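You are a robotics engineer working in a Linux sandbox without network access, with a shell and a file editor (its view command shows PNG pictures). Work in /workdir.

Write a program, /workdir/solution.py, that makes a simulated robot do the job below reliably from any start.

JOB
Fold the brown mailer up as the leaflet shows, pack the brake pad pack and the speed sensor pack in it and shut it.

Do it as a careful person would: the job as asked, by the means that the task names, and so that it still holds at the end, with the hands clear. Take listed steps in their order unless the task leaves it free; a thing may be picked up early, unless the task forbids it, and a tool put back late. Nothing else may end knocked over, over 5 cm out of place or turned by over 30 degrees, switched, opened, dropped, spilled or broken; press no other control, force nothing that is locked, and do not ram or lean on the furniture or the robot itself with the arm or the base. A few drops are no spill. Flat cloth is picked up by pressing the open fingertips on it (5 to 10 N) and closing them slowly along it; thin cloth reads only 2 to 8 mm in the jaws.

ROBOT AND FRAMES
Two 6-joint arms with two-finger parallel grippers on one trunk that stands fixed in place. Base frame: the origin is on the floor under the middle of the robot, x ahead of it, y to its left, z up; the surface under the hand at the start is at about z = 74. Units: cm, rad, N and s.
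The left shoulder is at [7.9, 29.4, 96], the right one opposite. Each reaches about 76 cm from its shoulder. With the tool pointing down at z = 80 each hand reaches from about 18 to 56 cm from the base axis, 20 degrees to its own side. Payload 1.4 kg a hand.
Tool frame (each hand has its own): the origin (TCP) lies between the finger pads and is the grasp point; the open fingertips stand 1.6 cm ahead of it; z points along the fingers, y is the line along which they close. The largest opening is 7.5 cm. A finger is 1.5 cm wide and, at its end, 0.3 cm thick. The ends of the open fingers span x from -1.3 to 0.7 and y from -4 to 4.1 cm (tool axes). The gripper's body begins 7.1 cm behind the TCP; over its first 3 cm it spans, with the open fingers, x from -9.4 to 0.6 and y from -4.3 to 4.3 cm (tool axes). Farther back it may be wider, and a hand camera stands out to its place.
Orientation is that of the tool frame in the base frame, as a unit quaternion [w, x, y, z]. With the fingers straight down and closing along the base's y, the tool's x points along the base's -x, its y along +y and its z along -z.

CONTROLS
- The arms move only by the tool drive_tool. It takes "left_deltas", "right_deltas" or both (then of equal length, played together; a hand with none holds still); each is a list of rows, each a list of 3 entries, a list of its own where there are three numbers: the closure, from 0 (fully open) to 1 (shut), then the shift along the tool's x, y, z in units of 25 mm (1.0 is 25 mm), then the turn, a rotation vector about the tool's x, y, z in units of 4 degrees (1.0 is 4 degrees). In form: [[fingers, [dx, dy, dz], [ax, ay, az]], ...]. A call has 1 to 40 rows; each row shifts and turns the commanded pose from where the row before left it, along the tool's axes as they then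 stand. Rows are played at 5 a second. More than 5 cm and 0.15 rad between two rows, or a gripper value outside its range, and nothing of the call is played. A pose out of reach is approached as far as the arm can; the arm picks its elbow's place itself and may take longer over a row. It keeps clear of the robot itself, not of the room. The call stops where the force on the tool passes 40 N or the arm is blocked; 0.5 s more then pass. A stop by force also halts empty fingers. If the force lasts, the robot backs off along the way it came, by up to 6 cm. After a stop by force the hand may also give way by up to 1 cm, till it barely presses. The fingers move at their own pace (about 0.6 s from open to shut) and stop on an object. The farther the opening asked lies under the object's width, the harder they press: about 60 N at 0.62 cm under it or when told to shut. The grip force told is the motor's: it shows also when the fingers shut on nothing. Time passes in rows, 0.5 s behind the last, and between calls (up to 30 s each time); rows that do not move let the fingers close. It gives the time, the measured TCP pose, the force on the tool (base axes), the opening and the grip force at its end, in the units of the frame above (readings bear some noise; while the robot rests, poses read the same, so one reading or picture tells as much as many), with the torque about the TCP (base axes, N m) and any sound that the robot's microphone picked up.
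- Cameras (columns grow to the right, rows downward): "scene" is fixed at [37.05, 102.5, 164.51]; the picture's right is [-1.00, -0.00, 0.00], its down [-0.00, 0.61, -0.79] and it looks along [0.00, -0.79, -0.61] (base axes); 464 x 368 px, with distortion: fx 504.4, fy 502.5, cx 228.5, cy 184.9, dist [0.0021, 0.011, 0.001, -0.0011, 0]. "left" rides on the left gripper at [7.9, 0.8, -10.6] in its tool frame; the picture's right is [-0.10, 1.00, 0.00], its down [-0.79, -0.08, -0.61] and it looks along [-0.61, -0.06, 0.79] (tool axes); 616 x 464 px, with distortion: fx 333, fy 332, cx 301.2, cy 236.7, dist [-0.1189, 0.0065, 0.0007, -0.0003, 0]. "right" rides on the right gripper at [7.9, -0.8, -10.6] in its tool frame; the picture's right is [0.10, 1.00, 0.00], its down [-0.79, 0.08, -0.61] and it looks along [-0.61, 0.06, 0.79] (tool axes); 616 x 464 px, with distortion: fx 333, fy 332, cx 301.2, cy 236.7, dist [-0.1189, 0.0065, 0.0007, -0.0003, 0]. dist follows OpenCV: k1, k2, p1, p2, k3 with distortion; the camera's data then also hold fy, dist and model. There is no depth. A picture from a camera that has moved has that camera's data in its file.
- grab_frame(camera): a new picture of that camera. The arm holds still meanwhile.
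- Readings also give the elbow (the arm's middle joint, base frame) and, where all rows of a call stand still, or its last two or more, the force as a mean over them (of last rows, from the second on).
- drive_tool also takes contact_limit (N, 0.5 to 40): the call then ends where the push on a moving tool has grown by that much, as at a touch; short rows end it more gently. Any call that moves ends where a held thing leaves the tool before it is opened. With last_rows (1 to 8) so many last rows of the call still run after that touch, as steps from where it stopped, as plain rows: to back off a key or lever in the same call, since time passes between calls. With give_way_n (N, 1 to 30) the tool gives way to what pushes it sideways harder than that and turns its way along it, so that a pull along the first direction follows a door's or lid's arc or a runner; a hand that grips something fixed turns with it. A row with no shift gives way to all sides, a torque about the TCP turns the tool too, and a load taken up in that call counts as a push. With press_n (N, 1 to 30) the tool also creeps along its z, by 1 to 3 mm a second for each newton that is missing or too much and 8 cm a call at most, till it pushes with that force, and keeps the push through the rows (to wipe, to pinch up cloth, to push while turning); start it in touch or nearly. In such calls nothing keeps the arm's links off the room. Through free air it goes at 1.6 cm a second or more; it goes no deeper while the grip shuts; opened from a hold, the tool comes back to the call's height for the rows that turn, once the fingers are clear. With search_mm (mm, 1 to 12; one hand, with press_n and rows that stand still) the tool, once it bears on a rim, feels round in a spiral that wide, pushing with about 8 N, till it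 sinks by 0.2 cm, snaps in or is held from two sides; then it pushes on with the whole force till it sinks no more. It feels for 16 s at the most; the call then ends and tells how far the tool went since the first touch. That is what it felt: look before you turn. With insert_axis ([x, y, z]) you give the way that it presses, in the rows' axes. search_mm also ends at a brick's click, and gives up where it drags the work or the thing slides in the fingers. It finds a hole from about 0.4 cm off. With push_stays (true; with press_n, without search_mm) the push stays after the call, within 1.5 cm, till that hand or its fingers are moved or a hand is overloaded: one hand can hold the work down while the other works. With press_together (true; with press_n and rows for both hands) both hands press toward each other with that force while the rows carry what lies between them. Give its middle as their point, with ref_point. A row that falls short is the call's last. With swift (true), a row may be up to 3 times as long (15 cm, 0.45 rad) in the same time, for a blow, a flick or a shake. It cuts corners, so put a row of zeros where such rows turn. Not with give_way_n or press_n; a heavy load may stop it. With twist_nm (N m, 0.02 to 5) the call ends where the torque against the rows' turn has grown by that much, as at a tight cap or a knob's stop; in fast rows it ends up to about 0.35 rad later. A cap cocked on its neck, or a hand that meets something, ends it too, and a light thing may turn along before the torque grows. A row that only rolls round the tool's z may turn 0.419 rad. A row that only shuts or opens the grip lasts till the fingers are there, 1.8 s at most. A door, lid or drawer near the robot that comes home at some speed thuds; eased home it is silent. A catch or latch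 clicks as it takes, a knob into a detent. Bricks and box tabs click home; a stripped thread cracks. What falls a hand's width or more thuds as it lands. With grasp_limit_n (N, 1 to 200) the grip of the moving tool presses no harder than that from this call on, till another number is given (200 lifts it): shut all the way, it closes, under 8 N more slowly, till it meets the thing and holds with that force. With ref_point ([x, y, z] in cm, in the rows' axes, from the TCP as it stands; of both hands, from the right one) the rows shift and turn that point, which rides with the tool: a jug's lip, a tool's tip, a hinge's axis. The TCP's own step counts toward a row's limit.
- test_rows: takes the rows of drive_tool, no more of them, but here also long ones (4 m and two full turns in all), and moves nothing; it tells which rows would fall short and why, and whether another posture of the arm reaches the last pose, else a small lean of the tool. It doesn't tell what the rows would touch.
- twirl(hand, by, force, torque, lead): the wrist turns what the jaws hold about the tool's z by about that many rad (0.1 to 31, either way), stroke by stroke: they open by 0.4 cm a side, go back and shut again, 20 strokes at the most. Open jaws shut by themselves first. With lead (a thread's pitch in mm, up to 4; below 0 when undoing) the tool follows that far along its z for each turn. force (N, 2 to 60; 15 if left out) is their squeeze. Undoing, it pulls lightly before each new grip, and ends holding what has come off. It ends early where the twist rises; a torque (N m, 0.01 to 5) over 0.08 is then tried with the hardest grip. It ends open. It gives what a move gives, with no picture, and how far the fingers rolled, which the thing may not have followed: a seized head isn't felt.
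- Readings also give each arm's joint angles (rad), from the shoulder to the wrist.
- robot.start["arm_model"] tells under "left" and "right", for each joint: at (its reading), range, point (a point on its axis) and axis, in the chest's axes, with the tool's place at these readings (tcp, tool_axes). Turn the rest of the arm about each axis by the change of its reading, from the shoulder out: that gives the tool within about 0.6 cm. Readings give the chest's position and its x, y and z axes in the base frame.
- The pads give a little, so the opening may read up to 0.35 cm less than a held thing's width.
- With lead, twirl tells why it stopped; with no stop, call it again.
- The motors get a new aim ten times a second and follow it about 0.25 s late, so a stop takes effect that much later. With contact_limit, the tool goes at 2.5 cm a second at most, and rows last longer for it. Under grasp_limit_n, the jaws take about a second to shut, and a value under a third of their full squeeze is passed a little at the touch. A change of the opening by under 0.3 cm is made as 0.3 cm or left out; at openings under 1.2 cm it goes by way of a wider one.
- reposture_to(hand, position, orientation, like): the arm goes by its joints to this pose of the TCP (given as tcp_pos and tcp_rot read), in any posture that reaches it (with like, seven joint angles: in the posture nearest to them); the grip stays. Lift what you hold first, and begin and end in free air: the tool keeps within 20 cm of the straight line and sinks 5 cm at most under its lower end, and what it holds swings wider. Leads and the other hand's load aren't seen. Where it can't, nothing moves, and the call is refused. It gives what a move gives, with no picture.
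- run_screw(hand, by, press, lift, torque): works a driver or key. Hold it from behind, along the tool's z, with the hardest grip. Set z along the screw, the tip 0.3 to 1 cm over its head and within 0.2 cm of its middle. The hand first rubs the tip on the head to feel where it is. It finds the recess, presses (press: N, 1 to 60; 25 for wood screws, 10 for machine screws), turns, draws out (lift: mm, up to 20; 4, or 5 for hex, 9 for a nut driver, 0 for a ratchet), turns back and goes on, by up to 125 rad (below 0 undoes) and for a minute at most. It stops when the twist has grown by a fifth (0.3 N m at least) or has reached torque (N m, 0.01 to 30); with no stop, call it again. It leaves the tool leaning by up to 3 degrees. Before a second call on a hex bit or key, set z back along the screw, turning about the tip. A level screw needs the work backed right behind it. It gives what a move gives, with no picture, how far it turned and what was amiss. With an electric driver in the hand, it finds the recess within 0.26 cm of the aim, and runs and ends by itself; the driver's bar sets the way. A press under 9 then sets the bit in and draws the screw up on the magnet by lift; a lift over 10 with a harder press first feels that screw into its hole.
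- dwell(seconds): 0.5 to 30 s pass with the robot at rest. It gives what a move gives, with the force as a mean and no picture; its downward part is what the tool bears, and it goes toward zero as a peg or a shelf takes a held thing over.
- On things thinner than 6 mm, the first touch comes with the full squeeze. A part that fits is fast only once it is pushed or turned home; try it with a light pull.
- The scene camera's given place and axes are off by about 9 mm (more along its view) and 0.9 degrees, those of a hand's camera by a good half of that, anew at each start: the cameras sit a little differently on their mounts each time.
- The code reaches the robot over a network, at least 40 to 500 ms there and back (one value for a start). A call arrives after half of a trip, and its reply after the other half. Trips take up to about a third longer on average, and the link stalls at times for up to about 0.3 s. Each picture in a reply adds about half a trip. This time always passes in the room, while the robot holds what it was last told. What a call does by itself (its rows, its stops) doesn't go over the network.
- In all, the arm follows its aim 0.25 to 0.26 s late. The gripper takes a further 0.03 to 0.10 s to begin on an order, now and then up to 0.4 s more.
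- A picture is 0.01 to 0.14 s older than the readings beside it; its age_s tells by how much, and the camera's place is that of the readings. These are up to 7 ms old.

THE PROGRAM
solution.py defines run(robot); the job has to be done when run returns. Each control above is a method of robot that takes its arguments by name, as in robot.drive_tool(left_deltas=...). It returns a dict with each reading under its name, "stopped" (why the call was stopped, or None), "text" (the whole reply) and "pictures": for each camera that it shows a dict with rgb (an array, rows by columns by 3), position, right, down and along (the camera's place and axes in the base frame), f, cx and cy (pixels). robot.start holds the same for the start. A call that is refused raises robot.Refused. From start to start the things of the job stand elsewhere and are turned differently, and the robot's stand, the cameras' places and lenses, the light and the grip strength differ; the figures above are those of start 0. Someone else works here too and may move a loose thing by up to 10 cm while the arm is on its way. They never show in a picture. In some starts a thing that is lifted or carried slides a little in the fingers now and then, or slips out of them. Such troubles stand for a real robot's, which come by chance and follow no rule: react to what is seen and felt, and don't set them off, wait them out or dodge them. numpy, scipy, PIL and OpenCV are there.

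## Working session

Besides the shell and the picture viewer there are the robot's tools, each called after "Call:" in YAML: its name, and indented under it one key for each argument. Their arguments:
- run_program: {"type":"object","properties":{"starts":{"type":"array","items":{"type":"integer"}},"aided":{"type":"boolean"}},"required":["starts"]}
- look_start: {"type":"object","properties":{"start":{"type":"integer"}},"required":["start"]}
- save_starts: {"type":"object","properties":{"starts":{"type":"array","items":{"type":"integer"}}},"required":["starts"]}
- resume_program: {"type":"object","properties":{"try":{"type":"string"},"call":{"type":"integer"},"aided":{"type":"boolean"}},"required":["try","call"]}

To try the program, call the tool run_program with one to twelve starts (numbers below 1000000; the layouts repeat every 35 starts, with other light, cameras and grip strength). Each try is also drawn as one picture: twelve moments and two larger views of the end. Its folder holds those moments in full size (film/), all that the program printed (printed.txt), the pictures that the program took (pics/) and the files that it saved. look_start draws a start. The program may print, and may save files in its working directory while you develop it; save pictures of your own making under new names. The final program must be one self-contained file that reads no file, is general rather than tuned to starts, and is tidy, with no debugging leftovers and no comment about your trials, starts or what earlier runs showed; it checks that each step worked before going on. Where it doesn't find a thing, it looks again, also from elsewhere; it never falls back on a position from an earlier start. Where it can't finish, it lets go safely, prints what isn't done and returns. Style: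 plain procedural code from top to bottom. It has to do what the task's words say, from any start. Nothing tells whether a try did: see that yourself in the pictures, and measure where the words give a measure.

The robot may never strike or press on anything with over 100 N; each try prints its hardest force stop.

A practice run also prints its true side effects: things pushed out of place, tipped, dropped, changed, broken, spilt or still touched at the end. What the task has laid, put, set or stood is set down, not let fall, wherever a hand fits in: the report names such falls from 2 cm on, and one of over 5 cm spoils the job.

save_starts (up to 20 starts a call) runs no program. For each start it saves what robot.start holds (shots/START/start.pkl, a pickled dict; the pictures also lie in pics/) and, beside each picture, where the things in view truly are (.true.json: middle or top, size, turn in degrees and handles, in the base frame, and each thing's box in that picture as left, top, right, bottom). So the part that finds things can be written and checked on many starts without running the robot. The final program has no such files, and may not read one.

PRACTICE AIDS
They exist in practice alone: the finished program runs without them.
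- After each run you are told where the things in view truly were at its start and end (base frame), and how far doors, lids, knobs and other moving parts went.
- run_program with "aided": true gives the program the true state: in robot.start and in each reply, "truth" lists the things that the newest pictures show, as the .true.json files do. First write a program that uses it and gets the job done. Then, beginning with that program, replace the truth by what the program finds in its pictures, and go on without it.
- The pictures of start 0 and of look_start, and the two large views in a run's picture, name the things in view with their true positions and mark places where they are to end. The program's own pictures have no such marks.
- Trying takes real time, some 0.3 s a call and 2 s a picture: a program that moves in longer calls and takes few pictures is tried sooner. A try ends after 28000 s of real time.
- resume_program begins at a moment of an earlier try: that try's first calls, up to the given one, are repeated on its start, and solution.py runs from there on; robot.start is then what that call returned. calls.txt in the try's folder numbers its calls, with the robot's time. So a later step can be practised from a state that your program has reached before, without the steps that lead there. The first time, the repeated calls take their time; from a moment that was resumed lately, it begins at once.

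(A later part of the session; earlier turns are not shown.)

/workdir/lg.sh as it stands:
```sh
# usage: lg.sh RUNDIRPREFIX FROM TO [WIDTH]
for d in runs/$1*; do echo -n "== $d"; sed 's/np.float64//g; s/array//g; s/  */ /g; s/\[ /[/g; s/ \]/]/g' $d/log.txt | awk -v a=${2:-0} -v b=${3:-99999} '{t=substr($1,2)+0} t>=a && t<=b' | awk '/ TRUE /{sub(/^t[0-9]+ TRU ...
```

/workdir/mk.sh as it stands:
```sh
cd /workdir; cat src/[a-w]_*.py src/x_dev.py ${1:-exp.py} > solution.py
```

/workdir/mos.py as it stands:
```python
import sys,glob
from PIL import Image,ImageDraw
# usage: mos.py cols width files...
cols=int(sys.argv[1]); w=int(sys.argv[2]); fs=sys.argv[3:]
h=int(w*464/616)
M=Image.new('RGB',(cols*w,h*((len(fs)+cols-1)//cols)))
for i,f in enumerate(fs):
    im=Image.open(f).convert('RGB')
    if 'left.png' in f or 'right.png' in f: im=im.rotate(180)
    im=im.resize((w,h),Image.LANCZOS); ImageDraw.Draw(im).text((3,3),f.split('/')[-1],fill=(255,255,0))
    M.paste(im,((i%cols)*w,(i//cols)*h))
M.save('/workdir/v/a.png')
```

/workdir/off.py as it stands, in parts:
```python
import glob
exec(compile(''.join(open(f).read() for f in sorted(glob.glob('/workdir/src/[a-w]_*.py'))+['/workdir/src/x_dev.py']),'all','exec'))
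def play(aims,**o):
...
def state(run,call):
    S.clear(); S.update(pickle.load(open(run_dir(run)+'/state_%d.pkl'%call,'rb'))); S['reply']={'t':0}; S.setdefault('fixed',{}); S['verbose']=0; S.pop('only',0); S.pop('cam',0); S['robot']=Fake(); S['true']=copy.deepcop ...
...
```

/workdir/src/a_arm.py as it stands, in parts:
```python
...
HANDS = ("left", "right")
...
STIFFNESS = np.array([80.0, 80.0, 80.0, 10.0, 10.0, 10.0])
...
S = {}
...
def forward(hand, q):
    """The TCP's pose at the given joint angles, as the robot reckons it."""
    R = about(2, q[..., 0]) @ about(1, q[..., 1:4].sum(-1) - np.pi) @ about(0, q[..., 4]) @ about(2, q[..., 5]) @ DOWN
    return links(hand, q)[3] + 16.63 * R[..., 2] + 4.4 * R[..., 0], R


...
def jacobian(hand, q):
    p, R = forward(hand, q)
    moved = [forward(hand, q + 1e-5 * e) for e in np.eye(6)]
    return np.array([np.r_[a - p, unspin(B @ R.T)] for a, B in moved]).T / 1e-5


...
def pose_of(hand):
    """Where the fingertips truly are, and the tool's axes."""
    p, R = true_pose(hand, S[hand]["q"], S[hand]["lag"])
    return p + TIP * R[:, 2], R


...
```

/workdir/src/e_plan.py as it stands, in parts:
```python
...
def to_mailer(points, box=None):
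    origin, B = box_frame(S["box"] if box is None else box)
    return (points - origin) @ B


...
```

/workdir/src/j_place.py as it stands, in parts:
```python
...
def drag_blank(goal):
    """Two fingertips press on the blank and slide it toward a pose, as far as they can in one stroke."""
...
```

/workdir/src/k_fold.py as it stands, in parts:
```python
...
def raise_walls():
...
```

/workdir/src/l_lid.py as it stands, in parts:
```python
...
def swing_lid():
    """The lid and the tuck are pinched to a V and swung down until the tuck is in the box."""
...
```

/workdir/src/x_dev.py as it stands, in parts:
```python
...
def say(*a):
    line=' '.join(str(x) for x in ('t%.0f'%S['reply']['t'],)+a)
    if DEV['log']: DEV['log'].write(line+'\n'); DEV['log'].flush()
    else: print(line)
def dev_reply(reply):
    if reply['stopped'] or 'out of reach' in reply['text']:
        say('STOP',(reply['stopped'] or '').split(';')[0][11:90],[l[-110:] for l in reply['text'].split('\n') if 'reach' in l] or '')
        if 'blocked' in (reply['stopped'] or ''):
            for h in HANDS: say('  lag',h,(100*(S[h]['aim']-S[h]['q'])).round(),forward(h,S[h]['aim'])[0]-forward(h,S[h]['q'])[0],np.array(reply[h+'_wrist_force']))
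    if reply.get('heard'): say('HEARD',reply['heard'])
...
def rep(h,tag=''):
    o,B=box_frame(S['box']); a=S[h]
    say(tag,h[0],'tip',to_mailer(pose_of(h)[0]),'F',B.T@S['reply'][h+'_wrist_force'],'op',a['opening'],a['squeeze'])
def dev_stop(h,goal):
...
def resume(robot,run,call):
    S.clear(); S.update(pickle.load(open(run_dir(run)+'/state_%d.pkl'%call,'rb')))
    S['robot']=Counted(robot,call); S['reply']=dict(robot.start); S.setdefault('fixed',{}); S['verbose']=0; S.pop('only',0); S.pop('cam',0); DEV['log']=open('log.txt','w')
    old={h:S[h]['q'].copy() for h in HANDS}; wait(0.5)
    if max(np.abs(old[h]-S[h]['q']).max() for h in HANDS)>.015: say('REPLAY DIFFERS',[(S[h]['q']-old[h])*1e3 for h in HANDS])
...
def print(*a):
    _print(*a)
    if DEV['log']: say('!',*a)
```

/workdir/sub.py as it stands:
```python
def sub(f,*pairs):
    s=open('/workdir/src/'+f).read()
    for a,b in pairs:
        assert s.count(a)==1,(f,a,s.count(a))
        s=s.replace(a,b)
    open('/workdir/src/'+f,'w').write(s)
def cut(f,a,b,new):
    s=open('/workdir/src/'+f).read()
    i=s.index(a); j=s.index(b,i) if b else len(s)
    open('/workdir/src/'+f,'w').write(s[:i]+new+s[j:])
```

```bash
cd /workdir; python3 sm.py 092
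```

```text
== 092_start1 setbrakpadpackasid{}44; setspeesenspackasid{}62; turnblan{}81; turnblan{}99; #lay_out t329
   raisfronandbackwall{back=64/64 front=64/65}166; brinboxhome{}183; brinboxhome{}200; stanfronwallup{}215; stanfronwallup{}230; #fold_front_and_back t607
   foldbackear{be+=85/85}243; foldfronear{fe+=94/94}249; foldbackear{be-=89/88}266; foldfronear{fe-=95/95}272; #fold_ears t754
   raissidewall{outer-=50/47}289; raissidewall{top-=1/6 outer+=40/40}311; H:click, click locksidewall{top-=1/6 top+=67/80 fe+=95/90 inner+=109/99}386; brinboxhome{top-=2/6}405; H:click, click locksidewall{top-=74/81 fe-=94/90 inner-=102/98}465; #fold_sides t1182
   packbrakpadpack{wing+=28/32}490; STOP(t1261 row 13 (right hand): the arm was blocked (forearm on somethi) !pack the speed sensor pack: the right arm was stopped on its way STOP(t1263 row 3 (right hand): the arm was blocked (forearm on somethin) H:thud packspeesenspack{wing+=27/32}507; packLOST !pack the speed sensor pack: the right hand was held up packspeesenspack{wing+=27/32}535; packLOST !pack the speed sensor pack: the right hand was held up packspeesenspack{wing+=27/32}565; packLOST !pack the speed sensor pack: the right hand was held up packspeesenspack{wing+=27/32}595; packLOST !pack the speed sensor pack: the right hand was held up packspeesenspack{wing+=27/32}624; packLOST !pack the speed sensor pack: the right hand was held up packspeesenspack{wing+=27/32}653; !GAVE UP could not pack the speed sensor pack
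== 092_start2 setbrakpadpackasid{}48; setspeesenspackasid{}70; turnblan{}87; #lay_out t207
   STOP(t262 row 18 (right hand): the force on the tool passed its limit ) !raise the front and back walls: the right hand was held up LOST@154 ERR[5.0, 6.7, 3.5]@154 LOST@169 ERR[7.8, 15.3, 8.5]@169 !GAVE UP the mailer is not to be seen
== 092_start3 setspeesenspackasid{}48; turnblan{}66; turnblan{}83; #lay_out t237
   raisfronandbackwall{back=62/63 front=63/63}151; brinboxhome{}166; brinboxhome{}186; stanfronwallup{}204; #fold_front_and_back t430
   foldbackear{be+=86/86}219; foldfronear{fe+=92/91}225; foldbackear{be-=91/89}244; foldfronear{fe-=94/93}250; #fold_ears t558
   raissidewall{outer-=43/42}264; raissidewall{top-=1/4 outer+=40/37 top+=1/6}289; !lock a side wall: the right hand was held up locksidewall{}336; H:click, click locksidewall{top+=69/80 inner+=106/99 be+=83/90}402; brinboxhome{wing+=34/38}421; H:click, click locksidewall{top-=71/83 fe-=93/90 inner-=104/96}477; #fold_sides t949
   packbrakpadpack{}507; packspeesenspack{wing+=34/38}536; #pack_both t1042
   foldwing{wing-=25/24 wing+=34/37}561; foldwing{wing-=90/93}594; foldwing{wing+=18/18}623; foldwing{wing+=100/101 wing-=90/93}653; creatuck{wing-=89/93 tuck=28/33}681; foldtuck{wing-=90/93 tuck=61/63}693; #fold_lid t1338
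   p0.33 brintuckintobox{wing-=89/93 tuck=95/62}717; LOST@720 !bring the tuck into the box: the mailer is not where it was brintuckintobox{wing+=104/101 tuck=95/62}726; p0.33 brintuckintobox{wing+=105/101 wing-=90/93 tuck=95/59}741; p0.21 ERR[0.5, 0.9, 0.7]@744 brintuckintobox{wing-=89/93 tuck=93/58}754; !GAVE UP could not bring the tuck into the box
== 092_start4 ERR[1.1, 0.1, 0.3]@18 STOP(t57 ["hed as far as the arm can: row 39 (row 39: the arm would m) !set the brake pad pack aside: the right hand was held up STOP(t58 ["roached as far as the arm can: row 1 (row 1: the arm would) STOP(t59 ["ached as far as the arm can: row 1 (row 1: the arm would m) STOP(t61 ["ached as far as the arm can: row 1 (row 1: the arm would m) ERR[1.0, 0.1, 0.2]@35 setbrakpadpackasid{}35; packLOST ERR[1.0, 0.1, 0.1]@73 setbrakpadpackasid{}73; ERR[0.9, 0.1, 0.2]@76 ERR[1.3, 0.1, 0.2]@90 turnblan{}90; ERR[1.0, 0.0, 0.4]@93 ERR[1.0, 0.0, 0.5]@96 STOP(t223 row 18 (left hand): the force on the tool passed its limit a) ERR[1.2, 0.2, 0.1]@107 turnblan{}107; ERR[1.1, 0.0, 0.3]@110 ERR[1.0, 0.1, 0.2]@113 STOP(t269 row 17 (left hand): the force on the tool passed its limit a) ERR[1.2, 0.2, 0.4]@124 turnblan{}124; ERR[1.1, 0.1, 0.3]@127 ERR[1.2, 0.0, 0.4]@130 STOP(t313 row 14 (left hand): the force on the tool passed its limit a) ERR[1.1, 0.1, 0.4]@141 turnblan{}141; ERR[1.1, 0.1, 0.3]@144 ERR[1.1, 0.1, 0.4]@147 STOP(t355 row 14 (left hand): the force on the tool passed its limit a) ERR[1.0, 0.1, 0.4]@158 turnblan{}158; ERR[1.1, 0.0, 0.3]@161 ERR[1.1, 0.0, 0.5]@164 STOP(t397 row 15 (left hand): the force on the tool passed its limit a) ERR[1.0, 0.0, 0.4]@175 turnblan{}175; ERR[1.1, 0.1, 0.3]@178 ERR[1.1, 0.0, 0.5]@181 STOP(t438 row 14 (left hand): the force on the tool passed its limit a) ERR[0.9, 0.0, 0.4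]@192 turnblan{}192; ERR[1.0, 0.0, 0.4]@195 ERR[1.1, 0.0, 0.5]@198 STOP(t480 row 15 (left hand): the force on the tool passed its limit a) ERR[1.0, 0.0, 0.4]@209 turnblan{}209; ERR[1.1, 0.0, 0.4]@212 ERR[1.1, 0.1, 0.5]@215 STOP(t522 row 15 (left hand): the force on the tool passed its limit a) ERR[0.9, 0.0, 0.4]@226 turnblan{}226; ERR[1.1, 0.0, 0.4]@229 ERR[1.1, 0.0, 0.5]@232 STOP(t563 row 15 (left hand): the force on the tool passed its limit a) ERR[1.0, 0.0, 0.5]@243 turnblan{}243; !GAVE UP could not turn the blank
```

View /workdir/runs/092_start1/film.png

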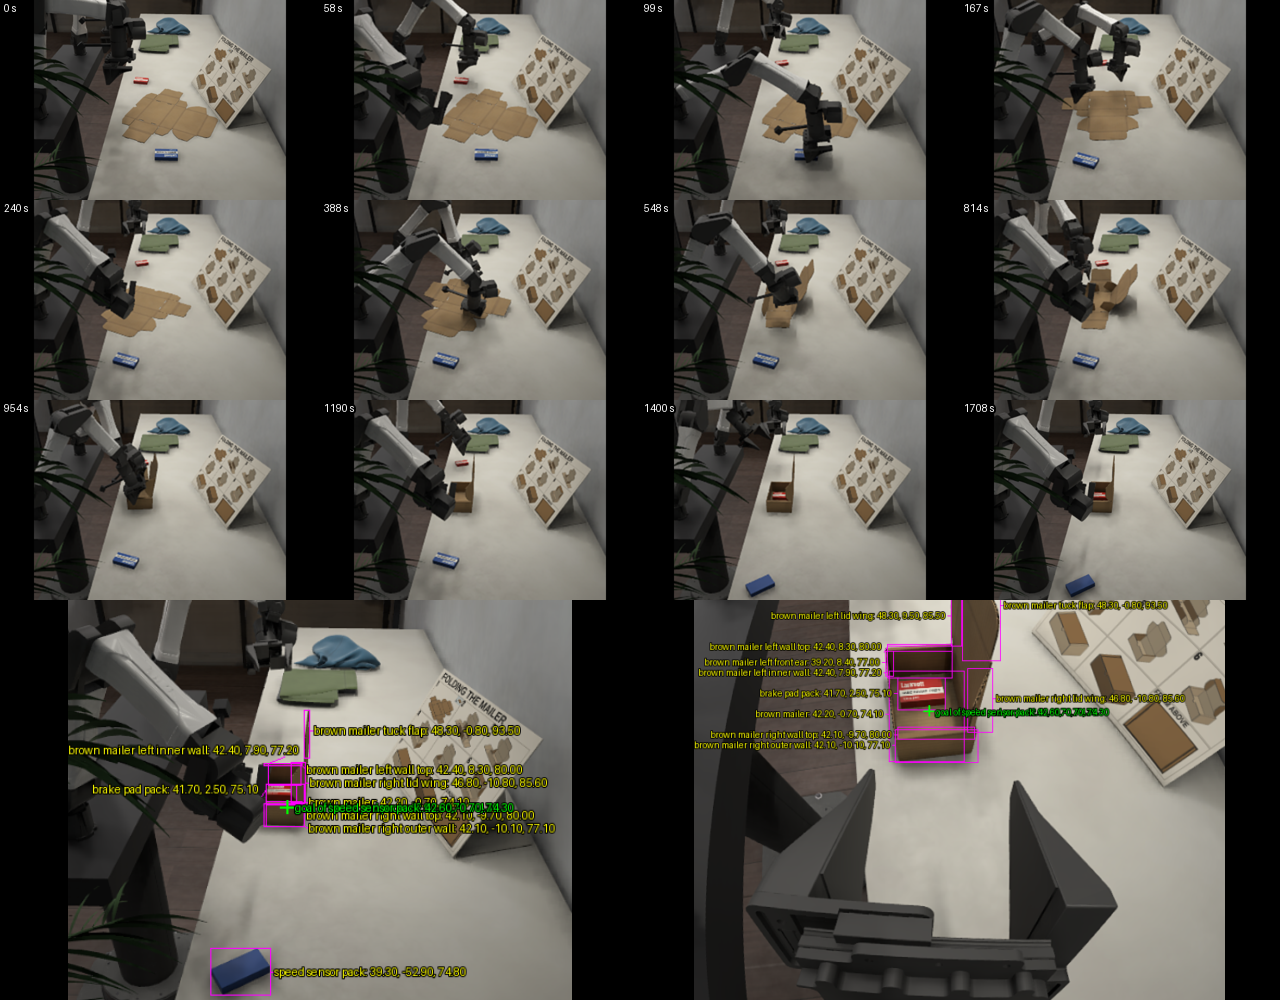

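```bash
cd /workdir; sh lg.sh 092_start1 1225 1400 220; ls runs/092_start1/film runs/092_start1/pics | head -30; sed -n '490,500p' runs/092_start1/calls.txt
```

```text
== runs/092_start1
t1236 pack brake (([42. , 3.5, 73.8]), -3, (1.7), (0.53)) ([41.7, 2.5, 75.1], -1.0)
t1236 obs490 lr 0.94 [42.5 -0.7 -91.4] err[0.2 -0. -0.3] wing+=28/32  M490
t1236 plan right 0.73 [0. 0. 0.] tilt32 az90 
t1245 pack speed (([40.4, -42.2, 74.]), -19, (1.7), (0.09)) ([39.8, -41.6, 74.8], 161.0)
t1261 STOP row 13 (right hand): the arm was blocked (forearm on something outside) 
t1261 lag left [0. 1. 1. 2. -1. -1.] [-0.2 -0. -0.2] [-0.4 -0.9 -0.1]
t1261 lag right [153. 64. -44. 14. -45. -72.] [10.1 54. -11.4] [3.8 0.1 2.9]
t1261 ! pack the speed sensor pack: the right arm was stopped on its way
t1263 STOP row 3 (right hand): the arm was blocked (forearm on something outside) 
t1263 lag left [0. 0. 0. 0. 0. 0.] [0. 0.1 0.] [0.9 -0.2 0.1]
t1263 lag right [-1. 3. 3. -1. -2. 1.] [-1. 0.1 -2.2] [0.6 0.4 0.2]
t1268 HEARD thud
t1275 obs507 lr 0.91 [42.5 -0.8 -91.4] err[0.3 -0.1 -0.4] wing+=27/32  M507
t1275 pack speed LOST ([39.3, -52.9, 74.8], -147.0)
t1335 pack speed (([39.1, -55.4, 73.7]), 42, (1.7), (0.54)) ([39.3, -52.9, 74.8], -147.0)
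t1335 plan right 0.73 [0. 0. 0.] tilt32 az90 
t1342 pack speed (([39.7, -53.1, 74.]), 33, (1.7), (0.07)) ([39.3, -52.9, 74.8], -147.0)
t1349 ! pack the speed sensor pack: the right hand was held up
t1360 obs535 lr 0.90 [42.5 -0.8 -91.3] err[0.3 -0.1 -0.3] wing+=27/32  M535
t1360 pack speed LOST ([39.3, -52.9, 74.8], -147.0)
runs/092_start1/film:
00_0s.png
01_58s.png
02_99s.png
03_167s.png
04_240s.png
05_388s.png
06_548s.png
07_814s.png
08_954s.png
09_1190s.png
10_1400s.png
11_1708s.png

runs/092_start1/pics:
000_left.json
000_left.png
000_right.json
000_right.png
000_scene.json
000_scene.png
005_left.json
005_left.png
007_left.json
007_left.png
010_left.json
010_left.png
012_left.json
012_left.png
015_left.json
490 1239.0 s grab_frame
491 1245.4 s drive_tool
492 1245.8 s grab_frame
493 1247.7 s drive_tool
494 1248.9 s drive_tool
495 1250.2 s drive_tool
496 1252.8 s drive_tool
497 1254.8 s drive_tool
498 1257.0 s drive_tool
499 1260.7 s drive_tool
500 1262.8 s drive_tool
```

```bash
cd /workdir; sh lg.sh 092_start2 205 330 200; sh lg.sh 092_start3 1338 1480 200;  sh lg.sh 092_start4 0 275 250; python3 mos.py 4 400 runs/092_start2/film/0[6-9]* runs/092_start3/film/1[01]* runs/092_start4/film/0[2-7]*; ls runs/092_start2/film runs/092_start4/film
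```

```text
== runs/092_start2
t207 obs110 lllllrrrrr 0.94 [41.9 -0.7 34.] err[-0.1 -0.2 -0.2] 
t207 DONE lay_out  M110
t207 plan right 1.00 [0. 0. 0.] tilt90 az60 | [3. 8.4 0.] tilt28 az-120
t213 obs113 lr 0.91 [42. -0.7 34.] err[-0. -0.2 -0.1] 
t224 obs119 r 0.74 [41.9 -0.6 33.8] err[-0.1 -0.1 -0.3] 
t251 obs137 r 0.71 [42. -0.6 35.3] err[-0. -0.1 1.3] back=17/18 base=17/17 
t262 STOP row 18 (right hand): the force on the tool passed its limit at 40 N (the readin 
t262 ! raise the front and back walls: the right hand was held up
t280 obs154 lr 0.53 LOST [42. -0.6 35.3] err[5. -6.7 3.5] back=17/42 front=1/2 base=17/42 
t328 obs169 lllrrr 0.33 LOST [42. -0.6 35.3] err[7.8 -15.3 8.5] back=17/38 base=17/35 cpu16
t328 GAVE UP the mailer is not to be seen
t328 ! GAVE UP the mailer is not to be seen
== runs/092_start3
t1338 obs693 lr 0.93 [43.4 -0.5 -88.1] err[0.3 -0.8 -0.9] wing-=90/93 tuck=61/63  M693
t1338 DONE fold_lid front=90 back=90 tuck=61 fe+=90 be+=90 wing+=100 outer+=90 top+=82 inner+=98 fe-=90 be-=90 wing-=90 outer-=90 top-=82 inner-=98 M693
t1338 plan left 0.33 [0. 0. 0.] tilt40 az0 
t1347 obs696 lr 0.91 [43.6 -0.5 -88.4] err[0.6 -0.8 -1.2] tuck=60/63 wing-=89/93 
t1382 obs717 lr 0.72 [45.6 -0.7 -88.] err[0.4 -0.7 -0.9] wing-=89/93 tuck=95/62  M717
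t1382 plan right 0.40 [2. 0. 0.] tilt0 az0 
t1391 obs720 lr 0.59 LOST [45.6 -0.7 -88.] err[0.4 -0.7 -1.] tuck=95/62 wing-=89/93 
t1391 ! bring the tuck into the box: the mailer is not where it was
t1404 obs726 lr 0.71 [45.6 -0.7 -87.8] err[0.4 -0.7 -0.7] wing+=104/101 tuck=95/62  M726
t1404 plan right 0.33 [2. 0. 0.] tilt0 az0 
t1414 obs729 lr 0.61 [45.7 -0.7 -88.] err[0.5 -0.8 -1.] tuck=95/62 wing+=104/101 
t1439 obs741 lr 0.72 [47.2 -0.8 -87.8] err[0.6 -0.8 -0.6] wing+=105/101 wing-=90/93 tuck=95/59  M741
t1439 plan right 0.21 [0. 0. 0.] tilt10 az180 
t1449 obs744 lr 0.60 [47.2 -0.9 -88.] err[0.5 -0.9 -0.7] tuck=95/59 wing+=105/101 wing-=90/93 
t1473 obs754 lr 0.73 [49. -0.8 -87.2] err[0.5 -0.8 -0.6] wing-=89/93 tuck=93/58  M754
t1473 GAVE UP could not bring the tuck into the box
t1473 ! GAVE UP could not bring the tuck into the box
== runs/092_start4
t21 obs18 llrrrrrr 0.93 [44.1 -20.2 152.9] err[-1.1 0.1 -0.3] 
t21 pack brake (([61.9, -4.6, 73.9]), -3, (1.7), (0.45)) ([61.9, -4.9, 74.8], -6.0)
t21 pack speed (([30.8, -59.4, 73.8]), 84, (1.7), (0.42)) ([31.7, -59.2, 74.8], -96.0)
t21 places [44. -14. 15.9] [42. -11. -90.]
t33 plan right 1.00 [0. 0. 0.] tilt38 az90 
t40 pack brake (([62.1, -5. , 74.]), -5, (1.7), (0.24)) ([61.9, -4.9, 74.8], -6.0)
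t57 STOP ["hed as far as the arm can: row 39 (row 39: the arm would meet the robot's body; short by 0.7 cm and 0.017 rad)"]
t57 ! set the brake pad pack aside: the right hand was held up
t58 STOP ["roached as far as the arm can: row 1 (row 1: the arm would meet the robot's body; short by 0.4 cm and 0.0 rad)"]
t59 STOP ["ached as far as the arm can: row 1 (row 1: the arm would meet the robot's body; short by 1.1 cm and 0.035 rad)"]
t61 STOP ["ached as far as the arm can: row 1 (row 1: the arm would meet the robot's body; short by 2.2 cm and 0.017 rad)"]
t67 obs35 lr 0.90 [44.1 -20.3 153.] err[-1. -0.1 -0.2]  M35
t67 pack brake LOST ([26.9, -50.3, 74.8], -58.0)
t110 pack brake (([25.9, -51.9, 74.]), 121, (1.7), (0.28)) ([26.9, -50.3, 74.8], -58.0)
t110 plan right 1.00 [0. 0. 0.] tilt0 az0 
t116 pack brake (([25.8, -50.5, 73.9]), 122, (1.7), (0.16)) ([26.9, -50.3, 74.8], -58.0)
t140 pack brake (([16.3, -62.9, 73.9]), 108, (1.7), (0.15)) ([17.0, -62.4, 74.8], -72.0)
t146 obs73 lr 0.88 [44.1 -20.3 153.1] err[-1. -0.1 -0.1]  M73
t146 plan left 1.00 [12. 0. 0.] tilt15 az180 | [-11. 8. 0.] tilt0 az0
t152 obs76 lr 0.89 [44.2 -20.3 152.9] err[-0.9 -0.1 -0.2] 
t160 obs79 lr 0.90 [44.3 -20.3 153.1] err[-0.8 -0.1 -0.1] 
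t194 obs90 lr 0.88 [43.1 -13.8 80.9] err[-1.3 0.1 -0.2]  M90
t194 plan left 1.00 [18. 0. 0.] tilt50 az-60 | [-11. -8. 0.] tilt0 az0
t203 obs93 lr 0.85 [43.4 -14. 80.7] err[-1. -0. -0.4] 
t213 obs96 lr 0.63 [43.3 -13.9 80.6] err[-1. 0. -0.5] 
t223 STOP row 18 (left hand): the force on the tool passed its limit at 40 N (the reading 
t243 obs107 lr 0.86 [40. -14.5 62.1] err[-1.2 0.2 -0.1]  M107
t243 plan left 1.00 [18. 0. 0.] tilt50 az-60 | [-11. -8. 0.] tilt0 az0
t253 obs110 lr 0.86 [40.1 -14.6 61.9] err[-1.1 0. -0.3] 
t259 obs113 lr 0.82 [40.2 -14.8 62.] err[-1. -0.1 -0.2] 
t269 STOP row 17 (left hand): the force on the tool passed its limit at 40 N (the reading 
runs/092_start2/film:
00_0s.png
01_17s.png
02_36s.png
03_62s.png
04_78s.png
05_97s.png
06_124s.png
07_157s.png
08_189s.png
09_240s.png
10_289s.png
11_328s.png

runs/092_start4/film:
00_0s.png
01_28s.png
02_57s.png
03_96s.png
04_129s.png
05_160s.png
06_216s.png
07_259s.png
08_322s.png
09_413s.png
10_490s.png
11_581s.png
```

View /workdir/v/a.png

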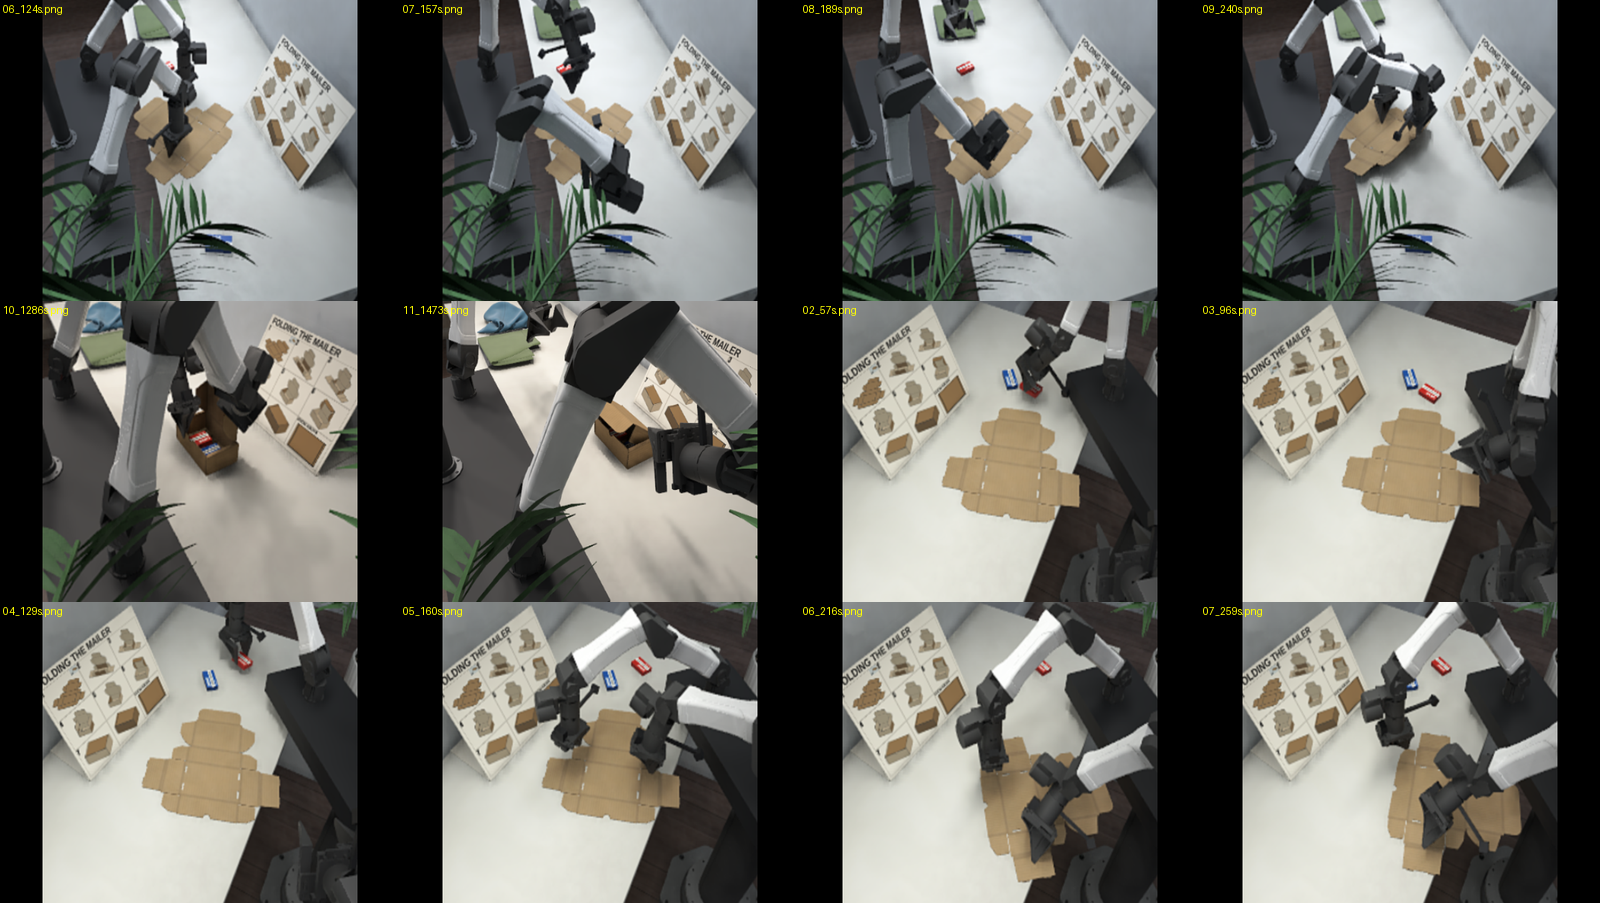

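```bash
cd /workdir; cat >> src/x_dev.py <<'E'
def reading(h):
    a=S[h]; J=jacobian(h,a['q']); J[:3]/=100
    return np.linalg.solve(J.T,STIFFNESS*(a['aim']-a['q']))[:3]
E
python3 - <<'E'
exec(open('/workdir/sub.py').read())
sub('x_dev.py',("'op',a['opening'],a['squeeze'])","'op',a['opening'],a['squeeze'],*(['model',B.T@reading(h),'q',a['q']] if S.get('model') else []))"))
E
cat > exp.py <<'E'
def run(robot):
    resume(robot,'092_start2',110)
    S.update(verbose=2,model=1,only='right',cam=('scene',))
    try: raise_walls()
    except Hitch as e: say(e)
E
sh mk.sh
cat > /tmp/t.py <<'E'
exec(open('/workdir/off.py').read())
state('092_start4',107)
_p=play
def play(aims):
    for h,s in aims.items():
        if len(aims)==2: print(h,len(s),np.array([a[0][2]-.2402 for a in s]).round(2)[::2].tolist())
    return _p(aims)
drag_blank(np.array([44,-14,15.9]))
E
python3 /tmp/t.py
```

```text
t0 plan left 1.00 [18.  0.  0.] tilt50 az-60 | [-11.  -8.   0.] tilt0 az0
left 25 [1.43, 1.4, 1.36, 1.32, 1.28, 1.23, 1.18, 1.13, 1.07, 1.0, 0.93, 0.86, 0.77]
right 25 [1.5, 1.54, 1.57, 1.6, 1.63, 1.67, 1.7, 1.73, 1.76, 1.8, 1.83, 1.86, 1.89]
```

Call:
resume_program:
  try: "092_start2"
  call: 110
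  aided: true

```text
start 2: the program ran to its end; ended at 311 s after 99 calls; force stops 0; side effects: none; picture: runs/093_start2/film.png
truly, at the start (base frame, cm): brown mailer middle [52.5, -7.0, 74.1], turned 73.0 degrees; brake pad pack middle [43.0, 28.3, 74.8], turned -77.0 degrees; brown mailer inside top [52.1, -6.9, 74.3], turned 73.0 degrees; speed sensor pack middle [32.5, -28.8, 74.8], turned -44.0 degrees; brown mailer left back ear middle [41.0, -15.5, 74.1], turned to 0.0 degrees (shut 90.0, open 0.0); brown mailer left lid wing middle [33.1, -11.8, 74.1], turned to 0.0 degrees (shut 90.0, open 0.0); brown mailer right lid wing middle [39.3, 7.9, 74.1], turned to 0.0 degrees (shut 90.0, open 0.0); brown mailer tuck flap middle [28.6, 0.4, 74.1], turned to -0.0 degrees (shut 90.0, open 0.0); brown mailer left wall top middle [47.8, -21.8, 74.1], turned to 0.0 degrees (shut 90.0, open 0.0); brown mailer left outer wall middle [48.8, -18.7, 74.1], turned to -0.0 degrees (shut 90.0, open 0.0); brown mailer lid middle [36.3, -2.0, 74.1], turned to -0.0 degrees (shut 90.0, open 0.0); brown mailer left inner wall middle [46.9, -24.8, 74.1], turned to 0.0 degrees (shut 90.0, open 0.0); brown mailer back wall middle [44.3, -4.5, 74.1], turned to -0.0 degrees (shut 90.0, open 0.0); brown mailer right back ear middle [47.9, 6.4, 74.1], turned to 0.0 degrees (shut 90.0, open 0.0); brown mailer left front ear middle [57.1, -20.5, 74.1], turned to -0.0 degrees (shut 90.0, open 0.0); brown mailer right outer wall middle [56.1, 4.7, 74.1], turned to -0.0 degrees (shut 90.0, open 0.0)
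truly, at the end (base frame, cm): brown mailer middle [42.2, -0.4, 74.1], turned 35.0 degrees; brake pad pack middle [39.9, 42.0, 74.8], turned -159.0 degrees; brown mailer inside top [41.9, -0.1, 74.3], turned 35.0 degrees; speed sensor pack middle [40.1, -41.7, 74.8], turned -19.0 degrees; brown mailer front wall middle [46.1, -6.2, 76.7], turned to 62.4 degrees (shut 90.0, open 0.0); brown mailer left front ear middle [36.7, -12.6, 76.6], turned to 0.0 degrees (shut 90.0, open 0.0); brown mailer left outer wall middle [32.1, -7.4, 74.2], turned to 0.4 degrees (shut 90.0, open 0.0); brown mailer right front ear middle [55.6, 0.4, 76.6], turned to 0.0 degrees (shut 90.0, open 0.0); brown mailer left wall top middle [29.4, -9.2, 74.2], turned to 0.2 degrees (shut 90.0, open 0.0); brown mailer back wall middle [38.2, 5.3, 76.8], turned to 64.9 degrees (shut 90.0, open 0.0); brown mailer left back ear middle [28.8, -1.3, 76.7], turned to 0.1 degrees (shut 90.0, open 0.0); brown mailer tuck flap middle [34.3, 11.0, 91.7], turned to 0.1 degrees (shut 90.0, open 0.0); brown mailer left inner wall middle [26.8, -11.0, 74.2], turned to -0.0 degrees (shut 90.0, open 0.0); brown mailer lid middle [36.2, 8.2, 84.4], turned to 0.0 degrees (shut 90.0, open 0.0); brown mailer right outer wall middle [52.2, 6.6, 74.2], turned to 0.4 degrees (shut 90.0, open 0.0); brown mailer left lid wing middle [27.7, 2.3, 84.5], turned to 0.8 degrees (shut 90.0, open 0.0)
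truly, parts that move: brown mailer left back ear turns from 90 (shut) to 0 (open) degrees: 0 at the start, -2.3 to 1.4 on the way, 0.1 at the end; brown mailer left lid wing turns from 90 (shut) to 0 (open) degrees: 0 at the start, 0 to 0.8 on the way, 0.8 at the end; brown mailer right lid wing turns from 90 (shut) to 0 (open) degrees: 0 at the start, 0 to 1.3 on the way, 1.3 at the end; brown mailer tuck flap turns from 90 (shut) to 0 (open) degrees: -0 at the start, -0 to 0.2 on the way, 0.1 at the end; brown mailer left wall top turns from 90 (shut) to 0 (open) degrees: 0 at the start, 0 to 0.2 on the way, 0.2 at the end; brown mailer left outer wall turns from 90 (shut) to 0 (open) degrees: -0 at the start, -3.3 to 2.9 on the way, 0.4 at the end; brown mailer lid turns from 90 (shut) to 0 (open) degrees: -0 at the start, -0 to 0.5 on the way, 0 at the end; brown mailer left inner wall turns from 90 (shut) to 0 (open) degrees: 0 at the start, 0 to 0 on the way, -0 at the end
```

```bash
cd /workdir; sh lg.sh 093 250 999 230
```

```text
== runs/093_start2
t250 [3. -2.7 14.3] r tip [2.8 -2.5 14.1] F [-0.9 -9.2 3.7] op 3.28 3.7 model [11. 9.3 1.7] q [0.6 0.7 1.2 0.9 0.2 -0.1] => [41.9 -0.4 33.8] base=50 back=50
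t252 [3. -5.6 11.6] r tip [2.7 -5.5 11.3] F [-0.9 -2.4 6.3] op 3.24 1.9 model [11.6 1.5 -4.6] q [0.5 0.7 1.3 0.8 0.2 -0.] => [41.9 -0.4 33.8] base=38 front=5 back=38
t254 [3. -7.9 8.3] r tip [2.8 -7.8 8.3] F [-0.7 1.2 3.9] op 3.2 0.1 model [2.2 -2.1 -4.6] q [0.4 0.8 1.3 0.7 0.2 0.] => [41.9 -0.4 33.9] base=18 back=18
t255 [3. -9.9 9.3] r tip [3.3 -10. 9.5] F [-11.9 3.2 -0.7] op 3.2 0.0 model [29.7 -8.8 4.2] q [0.4 0.8 1.2 0.8 0.2 0.1] => [41.9 -0.4 33.9] 
t258 obs156 r 0.70 [41.9 -0.5 35.4] err[-0. -0.1 1.5] back=18/18 base=18/18 
t259 [0. -12.1 7.2] r tip [0. -12.6 7.2] F [-8.2 7.4 2.] op 5.0 0.1 model [22.3 -21.5 -2.7] q [0.1 1. 1.3 0.6 1. 0.1]
t264 [-0. -7.4 3.9] r tip [-0.2 -7.2 3.7] F [7.4 -4.1 -5.4] op 5.0 0.0 model [-6.8 1.6 6.3] q [0.2 0.9 1.6 0.3 1. -0.1] => [41.9 -0.4 33.9] outer-=3
t266 [-0. -7.4 3.9] r tip [-0.3 -6.9 4.3] F [-4.4 2.5 -1.9] op 0.4 5.8 model [7.4 -6.8 2.2] q [0.2 0.9 1.6 0.3 1. -0.1] => [41.9 -0.4 33.9] front=12
t267 [0. -6.7 5.2] r tip [-0.3 -6.1 5.9] F [2.8 -3.8 -4.2] op 0.22 55.2 model [-7.9 7.8 5.7] q [0.2 0.9 1.6 0.3 1. -0.1] => [41.9 -0.4 33.9] base=24 front=8 back=24
t269 [0. -4.5 8.9] r tip [-0.1 -4.1 9.2] F [6. -4.1 -4.4] op 0.22 55.0 model [-13.6 9.7 6.6] q [0.3 0.7 1.7 0.3 0.9 -0.1] => [42. -0.4 34.1] base=42 back=42
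t270 [0. -1.1 11.8] r tip [-0.1 -1. 11.7] F [11.3 -6.5 -2.] op 0.22 55.1 model [-11.7 5.9 4.6] q [0.5 0.5 1.7 0.3 0.5 -0.2] => [41.9 -0.4 33.9] base=58 back=58
t272 [0. 2.4 13.2] r tip [-0. 2.6 13.2] F [1.8 -4.6 -1.9] op 0.22 55.0 model [0.3 6.3 5.1] q [0.7 0.4 1.7 0.4 0.2 -0.2] => [41.9 -0.4 34.] base=76 back=76 be+=-3 be-=-2
t274 [-0. 5.2 13.6] r tip [-0.4 6.3 12.8] F [-6.6 -4.4 12.2] op 0.22 54.8 model [11.8 7.4 -10.7] q [0.8 0.5 1.6 0.5 -0. -0.3] => [41.9 -0.4 34.] base=92 front=-5 back=92 be+=2
t283 [0. 7.5 13.5] r tip [-0.3 9.8 12.4] F [-3.3 -1.4 11.7] op 0.22 55.0 model [5.9 3.5 -12.] q [1. 0.6 1.5 0.6 -0.3 -0.3] => [41.9 -0.3 35.1] base=107 front=-8 back=107
t284 [0. 10.1 12.8] r tip [-0.3 12.8 10.4] F [-7.3 -2.4 6.6] op 0.22 55.1 model [10.1 5.3 -7.2] q [1.1 0.7 1.3 0.7 -0.5 -0.3] => [42.7 -1. 36.6] base=128 front=-16 back=128
t287 [0. 12.2 11.9] r tip [-0.5 11.9 9.2] F [-7.1 -7.4 4.8] op 0.22 54.8 model [24.3 22.4 -2.6] q [1.2 0.9 1.2 0.9 -0.7 -0.4] => [43. -2.9 34.4] base=136 front=-10 back=136
t289 [-0. 8. 13.4] r tip [-1. 6.5 11.9] F [8.5 3.4 4.4] op 0.22 55.1 model [-12.2 -7.1 -3.8] q [1. 0.6 1.5 0.6 -0.4 -0.3] => [43.9 -5.5 33.4] base=118 front=-16 back=119 outer+=-3
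t290 [-0. 3.8 13.5] r tip [-0.6 2.2 13.1] F [7.7 1.3 2.3] op 0.22 54.8 model [-6.5 -2. -3.3] q [0.7 0.4 1.7 0.5 0. -0.2] => [44. -4.2 33.7] base=96 front=-11 back=96
t292 [-0. 0.2 12.4] r tip [-0.4 -1.3 12.9] F [-1.9 -1.7 10.8] op 0.22 54.7 model [2.7 1.2 -12.1] q [0.5 0.5 1.7 0.4 0.4 -0.2] => [43.9 -3.5 34.] base=78 back=78 outer-=-3
t294 [-0. -3.7 9.8] r tip [0.1 -4.4 10.2] F [-7.4 2.9 1.9] op 0.22 55.7 model [11.3 -4.4 -4.4] q [0.3 0.6 1.7 0.3 0.7 -0.1] => [42.9 -1.2 34.4] base=50 back=64
t295 [0. -6.4 5.8] r tip [0.1 -6.5 6.7] F [-7.3 4.4 5.] op 0.22 55.2 model [13.7 -9.1 -6.1] q [0.2 0.8 1.6 0.3 0.9 -0.1] => [42.6 -0.7 34.4] base=28 front=12
t297 [-0. -7.2 1.7] r tip [-0.3 -7. 1.3] F [-0.3 -1. 7.6] op 0.22 54.6 model [2.4 0.4 -7.8] q [0.2 0.9 1.7 0.2 0.9 -0.1] => [41.8 -0.4 35.1] front=44
t299 [0. -6.4 2.2] r tip [-0.7 -5.8 1.8] F [7.1 -2.6 0.9] op 0.22 55.1 model [-6.5 3.8 0.2] q [0.4 0.7 1.8 0.1 0.4 -0.] => [41.1 -0.2 36.5] front=68
t301 [0. -5.5 2.3] r tip [-0.5 -4.8 1.9] F [7. -0.2 2.7] op 0.22 54.9 model [-10.8 1.5 -1.] q [0.6 0.6 1.9 0.1 -0. 0.] => [41.2 0.1 36.7] front=93
t304 [0. -4.6 2.] r tip [-0.2 -3.8 1.7] F [-6. -0.4 9.1] op 0.22 55.0 model [12.4 2.7 -11.1] q [0.8 0.7 1.8 0.1 -0.5 0.] => [41.3 0.4 36.4] front=116
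t306 [0. -5.6 2.3] r tip [-0.3 -5.6 2.] F [1.3 0.9 -1.7] op 0.22 55.5 model [1.7 -2. 3.9] q [0.6 0.6 1.9 0.1 -0. -0.] => [41.8 -0.5 34.8] front=92
t307 [-0. -6.5 2.1] r tip [0.1 -7. 2.] F [-7.9 2.5 1.9] op 0.22 54.9 model [15.8 -6.3 -3.] q [0.4 0.7 1.8 0.1 0.4 -0.] => [42.3 -0.5 34.5] front=68
t308 [0.1 -7. 2.] r tip [-0. -6.4 2.1] F [-3.9 0.8 1.8] op 0.22 55.4 model [9.2 -2.7 -1.7] q [0.4 0.7 1.8 0.1 0.4 -0.]
t311 [-3.2 -8.9 7.3] r tip [-2.9 -8.9 7.4] F [7.7 -1.7 -2.2] op 4.0 0.0 model [-12.5 1.7 4.4] q [0.3 0.5 1.9 0.3 0.4 0.]
```

```bash
cd /workdir; grep -ho "blocked ([a-z ]*" runs/0[6-9]*/log.txt | sort | uniq -c; python3 - <<'E'
exec(open('/workdir/sub.py').read())
sub('x_dev.py',("""        if 'blocked' in (reply['stopped'] or ''):
            for h in HANDS: say('  lag',h,(100*(S[h]['aim']-S[h]['q'])).round(),forward(h,S[h]['aim'])[0]-forward(h,S[h]['q'])[0],np.array(reply[h+'_wrist_force']))""",
"""        if 'left the tool' not in (reply['stopped'] or ''):
            h='left' if 'left hand' in (reply['stopped'] or '') else 'right'
            say('  at',h,pose_of(h)[0],to_mailer(pose_of(h)[0]),'q',S[h]['q'],'F',np.array(reply[h+'_wrist_force']),'want',S[h]['force'][:3],(reply['stopped'] or '')[85:300])"""))
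E
cat > exp.py <<'E'
def run(robot):
    resume(robot,'092_start3',693)
    S.update(verbose=3,cam=('scene','right'))
    try: swing_lid()
    except Hitch as e: say(e)
E
sh mk.sh
```

```text
      2 blocked (forearm on something outside
```

Call:
resume_program:
  try: "092_start3"
  call: 693
  aided: true

```text
start 3: the program ran to its end; ended at 1383 s after 51 calls; force stops 0; side effects: mailer lid is still touched; picture: runs/094_start3/film.png
truly, at the start (base frame, cm): brown mailer middle [45.9, -7.3, 74.1], turned 99.0 degrees; brake pad pack middle [37.6, 42.4, 74.8], turned -130.0 degrees; brown mailer inside top [45.5, -7.4, 74.3], turned 99.0 degrees; speed sensor pack middle [32.6, -32.7, 74.8], turned -109.0 degrees; brown mailer lid middle [29.2, -10.0, 74.1], turned to -0.0 degrees (shut 90.0, open 0.0); brown mailer left lid wing middle [30.7, -20.2, 74.1], turned to 0.0 degrees (shut 90.0, open 0.0); brown mailer back wall middle [37.4, -8.7, 74.1], turned to -0.0 degrees (shut 90.0, open 0.0); brown mailer tuck flap middle [21.2, -11.3, 74.1], turned to -0.0 degrees (shut 90.0, open 0.0); brown mailer left back ear middle [39.4, -20.0, 74.1], turned to 0.0 degrees (shut 90.0, open 0.0); brown mailer right lid wing middle [27.5, 0.2, 74.1], turned to 0.0 degrees (shut 90.0, open 0.0); brown mailer right back ear middle [35.8, 2.7, 74.1], turned to 0.0 degrees (shut 90.0, open 0.0); brown mailer left outer wall middle [47.8, -19.4, 74.1], turned to -0.0 degrees (shut 90.0, open 0.0); brown mailer left wall top middle [48.3, -22.6, 74.1], turned to 0.0 degrees (shut 90.0, open 0.0); brown mailer left inner wall middle [48.8, -25.8, 74.1], turned to 0.0 degrees (shut 90.0, open 0.0); brown mailer right outer wall middle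 [44.0, 4.8, 74.1], turned to -0.0 degrees (shut 90.0, open 0.0); brown mailer front wall middle [54.3, -6.0, 74.1], turned to 0.0 degrees (shut 90.0, open 0.0)
truly, at the end (base frame, cm): brown mailer middle [41.4, -1.5, 74.1], turned -82.0 degrees; brake pad pack middle [40.5, 2.0, 75.1], turned -173.0 degrees; brown mailer inside top [41.8, -1.4, 74.3], turned -82.0 degrees; speed sensor pack middle [41.1, -4.9, 75.1], turned -173.0 degrees; brown mailer tuck flap middle [39.0, -1.8, 89.1], turned to 68.6 degrees (shut 90.0, open 0.0); brown mailer lid middle [44.1, -1.1, 84.7], turned to 28.3 degrees (shut 90.0, open 0.0); brown mailer left lid wing middle [41.2, 6.7, 83.8], turned to 93.0 degrees (shut 90.0, open 0.0); brown mailer left wall top middle [40.1, 7.5, 80.0], turned to 83.5 degrees (shut 90.0, open 0.0); brown mailer right lid wing middle [43.4, -9.1, 83.8], turned to 100.9 degrees (shut 90.0, open 0.0); brown mailer front wall middle [35.8, -2.3, 77.0], turned to 90.4 degrees (shut 90.0, open 0.0); brown mailer left inner wall middle [40.2, 7.1, 77.2], turned to 95.7 degrees (shut 90.0, open 0.0); brown mailer left outer wall middle [40.1, 7.8, 77.1], turned to 89.6 degrees (shut 90.0, open 0.0); brown mailer right wall top middle [42.6, -10.4, 80.0], turned to 79.9 degrees (shut 90.0, open 0.0); brown mailer back wall middle [46.9, -0.7, 77.1], turned to 91.3 degrees (shut 90.0, open 0.0); brown mailer right outer wall middle [42.7, -10.7, 77.1], turned to 89.6 degrees (shut 90.0, open 0.0); leaflet middle [74.3, -3.4, 87.3], turned -88.0 degrees
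truly, parts that move: brown mailer lid turns from 90 (shut) to 0 (open) degrees: -0 at the start, -5.9 to 53.5 on the way, 28.3 at the end; brown mailer left lid wing turns from 90 (shut) to 0 (open) degrees: 0 at the start, 0 to 172 on the way, 93 at the end; brown mailer back wall turns from 90 (shut) to 0 (open) degrees: -0 at the start, -0 to 135.3 on the way, 91.3 at the end; brown mailer tuck flap turns from 90 (shut) to 0 (open) degrees: -0 at the start, -1.3 to 116.1 on the way, 68.6 at the end; brown mailer left back ear turns from 90 (shut) to 0 (open) degrees: 0 at the start, -0.6 to 161.1 on the way, 89.5 at the end; brown mailer right lid wing turns from 90 (shut) to 0 (open) degrees: 0 at the start, -8.8 to 172 on the way, 100.9 at the end; brown mailer right back ear turns from 90 (shut) to 0 (open) degrees: 0 at the start, -0.2 to 155.8 on the way, 89.5 at the end; brown mailer left outer wall turns from 90 (shut) to 0 (open) degrees: -0 at the start, -0.5 to 90.5 on the way, 89.6 at the end
```

```bash
cd /workdir; sh lg.sh 094 0 9999 230; ls runs/094*/pics | grep right.png | tr '\n' ' '
```

```text
== runs/094_start3
t1339 plan left 0.33 [0. 0. 0.] tilt40 az0 
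t1348 obs697 lr 0.91 [43.5 -0.4 -88.4] err[0.4 -0.7 -1.3] wing-=90/93 
t1351 [-0. 6.4 19.5] l tip [0.1 6.5 19.6] F [-5.7 -15.9 -5.] op 6.96 0.1 => [43.4 -0.1 -87.6] front=90 back=90 tuck=64 fe+?=90 be+?=90 wing+=101 outer+=90 top+=80 inner+?=98 fe-?=90 be-=90 wing-=93 outer-=90 top-=84 inner-=96
t1353 [-0. 4.5 16.9] l tip [-0.4 4.6 17.] F [3.4 13.6 5.] op 6.65 0.8 => [43.4 -0.1 -87.5] lid=8 tuck=92
t1354 [0. 4.1 15.6] l tip [-0.6 3.3 14.7] F [3.9 9.2 3.3] op 5.18 2.1 => [43.5 -0.1 -87.3] tuck=108
t1356 [-0. 3.4 14.8] l tip [-0.5 4.8 14.9] F [-5.1 -13.2 0.7] op 4.92 52.0 => [42.9 -0.3 -86.3] base=2 lid=-6 tuck=113
t1358 [0. 1.2 13.7] l tip [-0.5 2.6 14.4] F [2.2 11.8 4.] op 4.9 51.6 => [42.9 -0.3 -86.3] lid=3
t1360 [-0. -0.5 12.5] l tip [-0.4 1. 13.8] F [1.9 8.7 3.8] op 4.87 50.8 => [43. -0.4 -85.5] lid=13 tuck=115
t1361 [-0. -1.8 10.9] l tip [-0.2 -0.3 12.7] F [0.3 4.7 5.1] op 4.87 49.9 => [43. -0.4 -85.5] lid=26
t1363 [0. -2.5 9.6] l tip [0.2 -1.1 11.4] F [-1.1 -1.1 9.8] op 4.85 48.1 => [43.5 -0.8 -85.2] lid=38
t1365 [0. -3. 8.4] l tip [0.4 -1.7 10.2] F [-0.6 1. 9.3] op 4.85 48.3 => [43.6 -0.8 -85.1] lid=47
t1367 [0. -3.2 7.5] l tip [0.4 -2.1 9.4] F [0.3 1.5 8.8] op 4.85 48.6 => [43.6 -0.8 -85.2] lid=54
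t1372 [0. -3.7 7.3] l tip [0.7 -1.3 10.7] F [-1.6 -2.8 2.8] op 4.82 47.7 => [43.8 -1. -83.7] lid=42
t1377 [-0. -4.7 6.8] l tip [0.8 -1. 10.1] F [-5.5 -6.4 9.2] op 5.11 11.8 => [43.9 -1.2 -82.9] outer-?=92 top-?=87
t1379 [-0. -5.5 7.] l tip [0.9 -1.5 10.] F [-4.4 -6. 8.1] op 6.46 8.9 => [43.5 -1.6 -82.7] lid=40 tuck=90
t1381 [-0. -5.3 7.8] l tip [1. -1.9 10.4] F [-1.2 1.2 1.] op 6.41 6.7 => [42.9 -1.6 -82.7] lid=39
t1383 [-0. -5.3 14.8] l tip [0.3 -4.6 15.4] F [-1.1 1.2 -4.6] op 6.6 0.2 => [41.4 -1.5 -82.1] lid=28 tuck=69 outer-=90 top-=84
750_right.png 754_right.png 759_right.png 762_right.png 765_right.png 768_right.png 771_right.png 774_right.png 777_right.png 780_right.png 783_right.png 786_right.png 789_right.png 792_right.png 795_right.png 798_right.png 801_right.png 
```

```bash
cd /workdir; P=runs/094_start3/pics; python3 mos.py 4 400 $P/759_right.png $P/762_right.png $P/765_right.png $P/768_right.png $P/774_right.png $P/780_right.png $P/786_right.png $P/792_right.png
```

```text
(no output)
```

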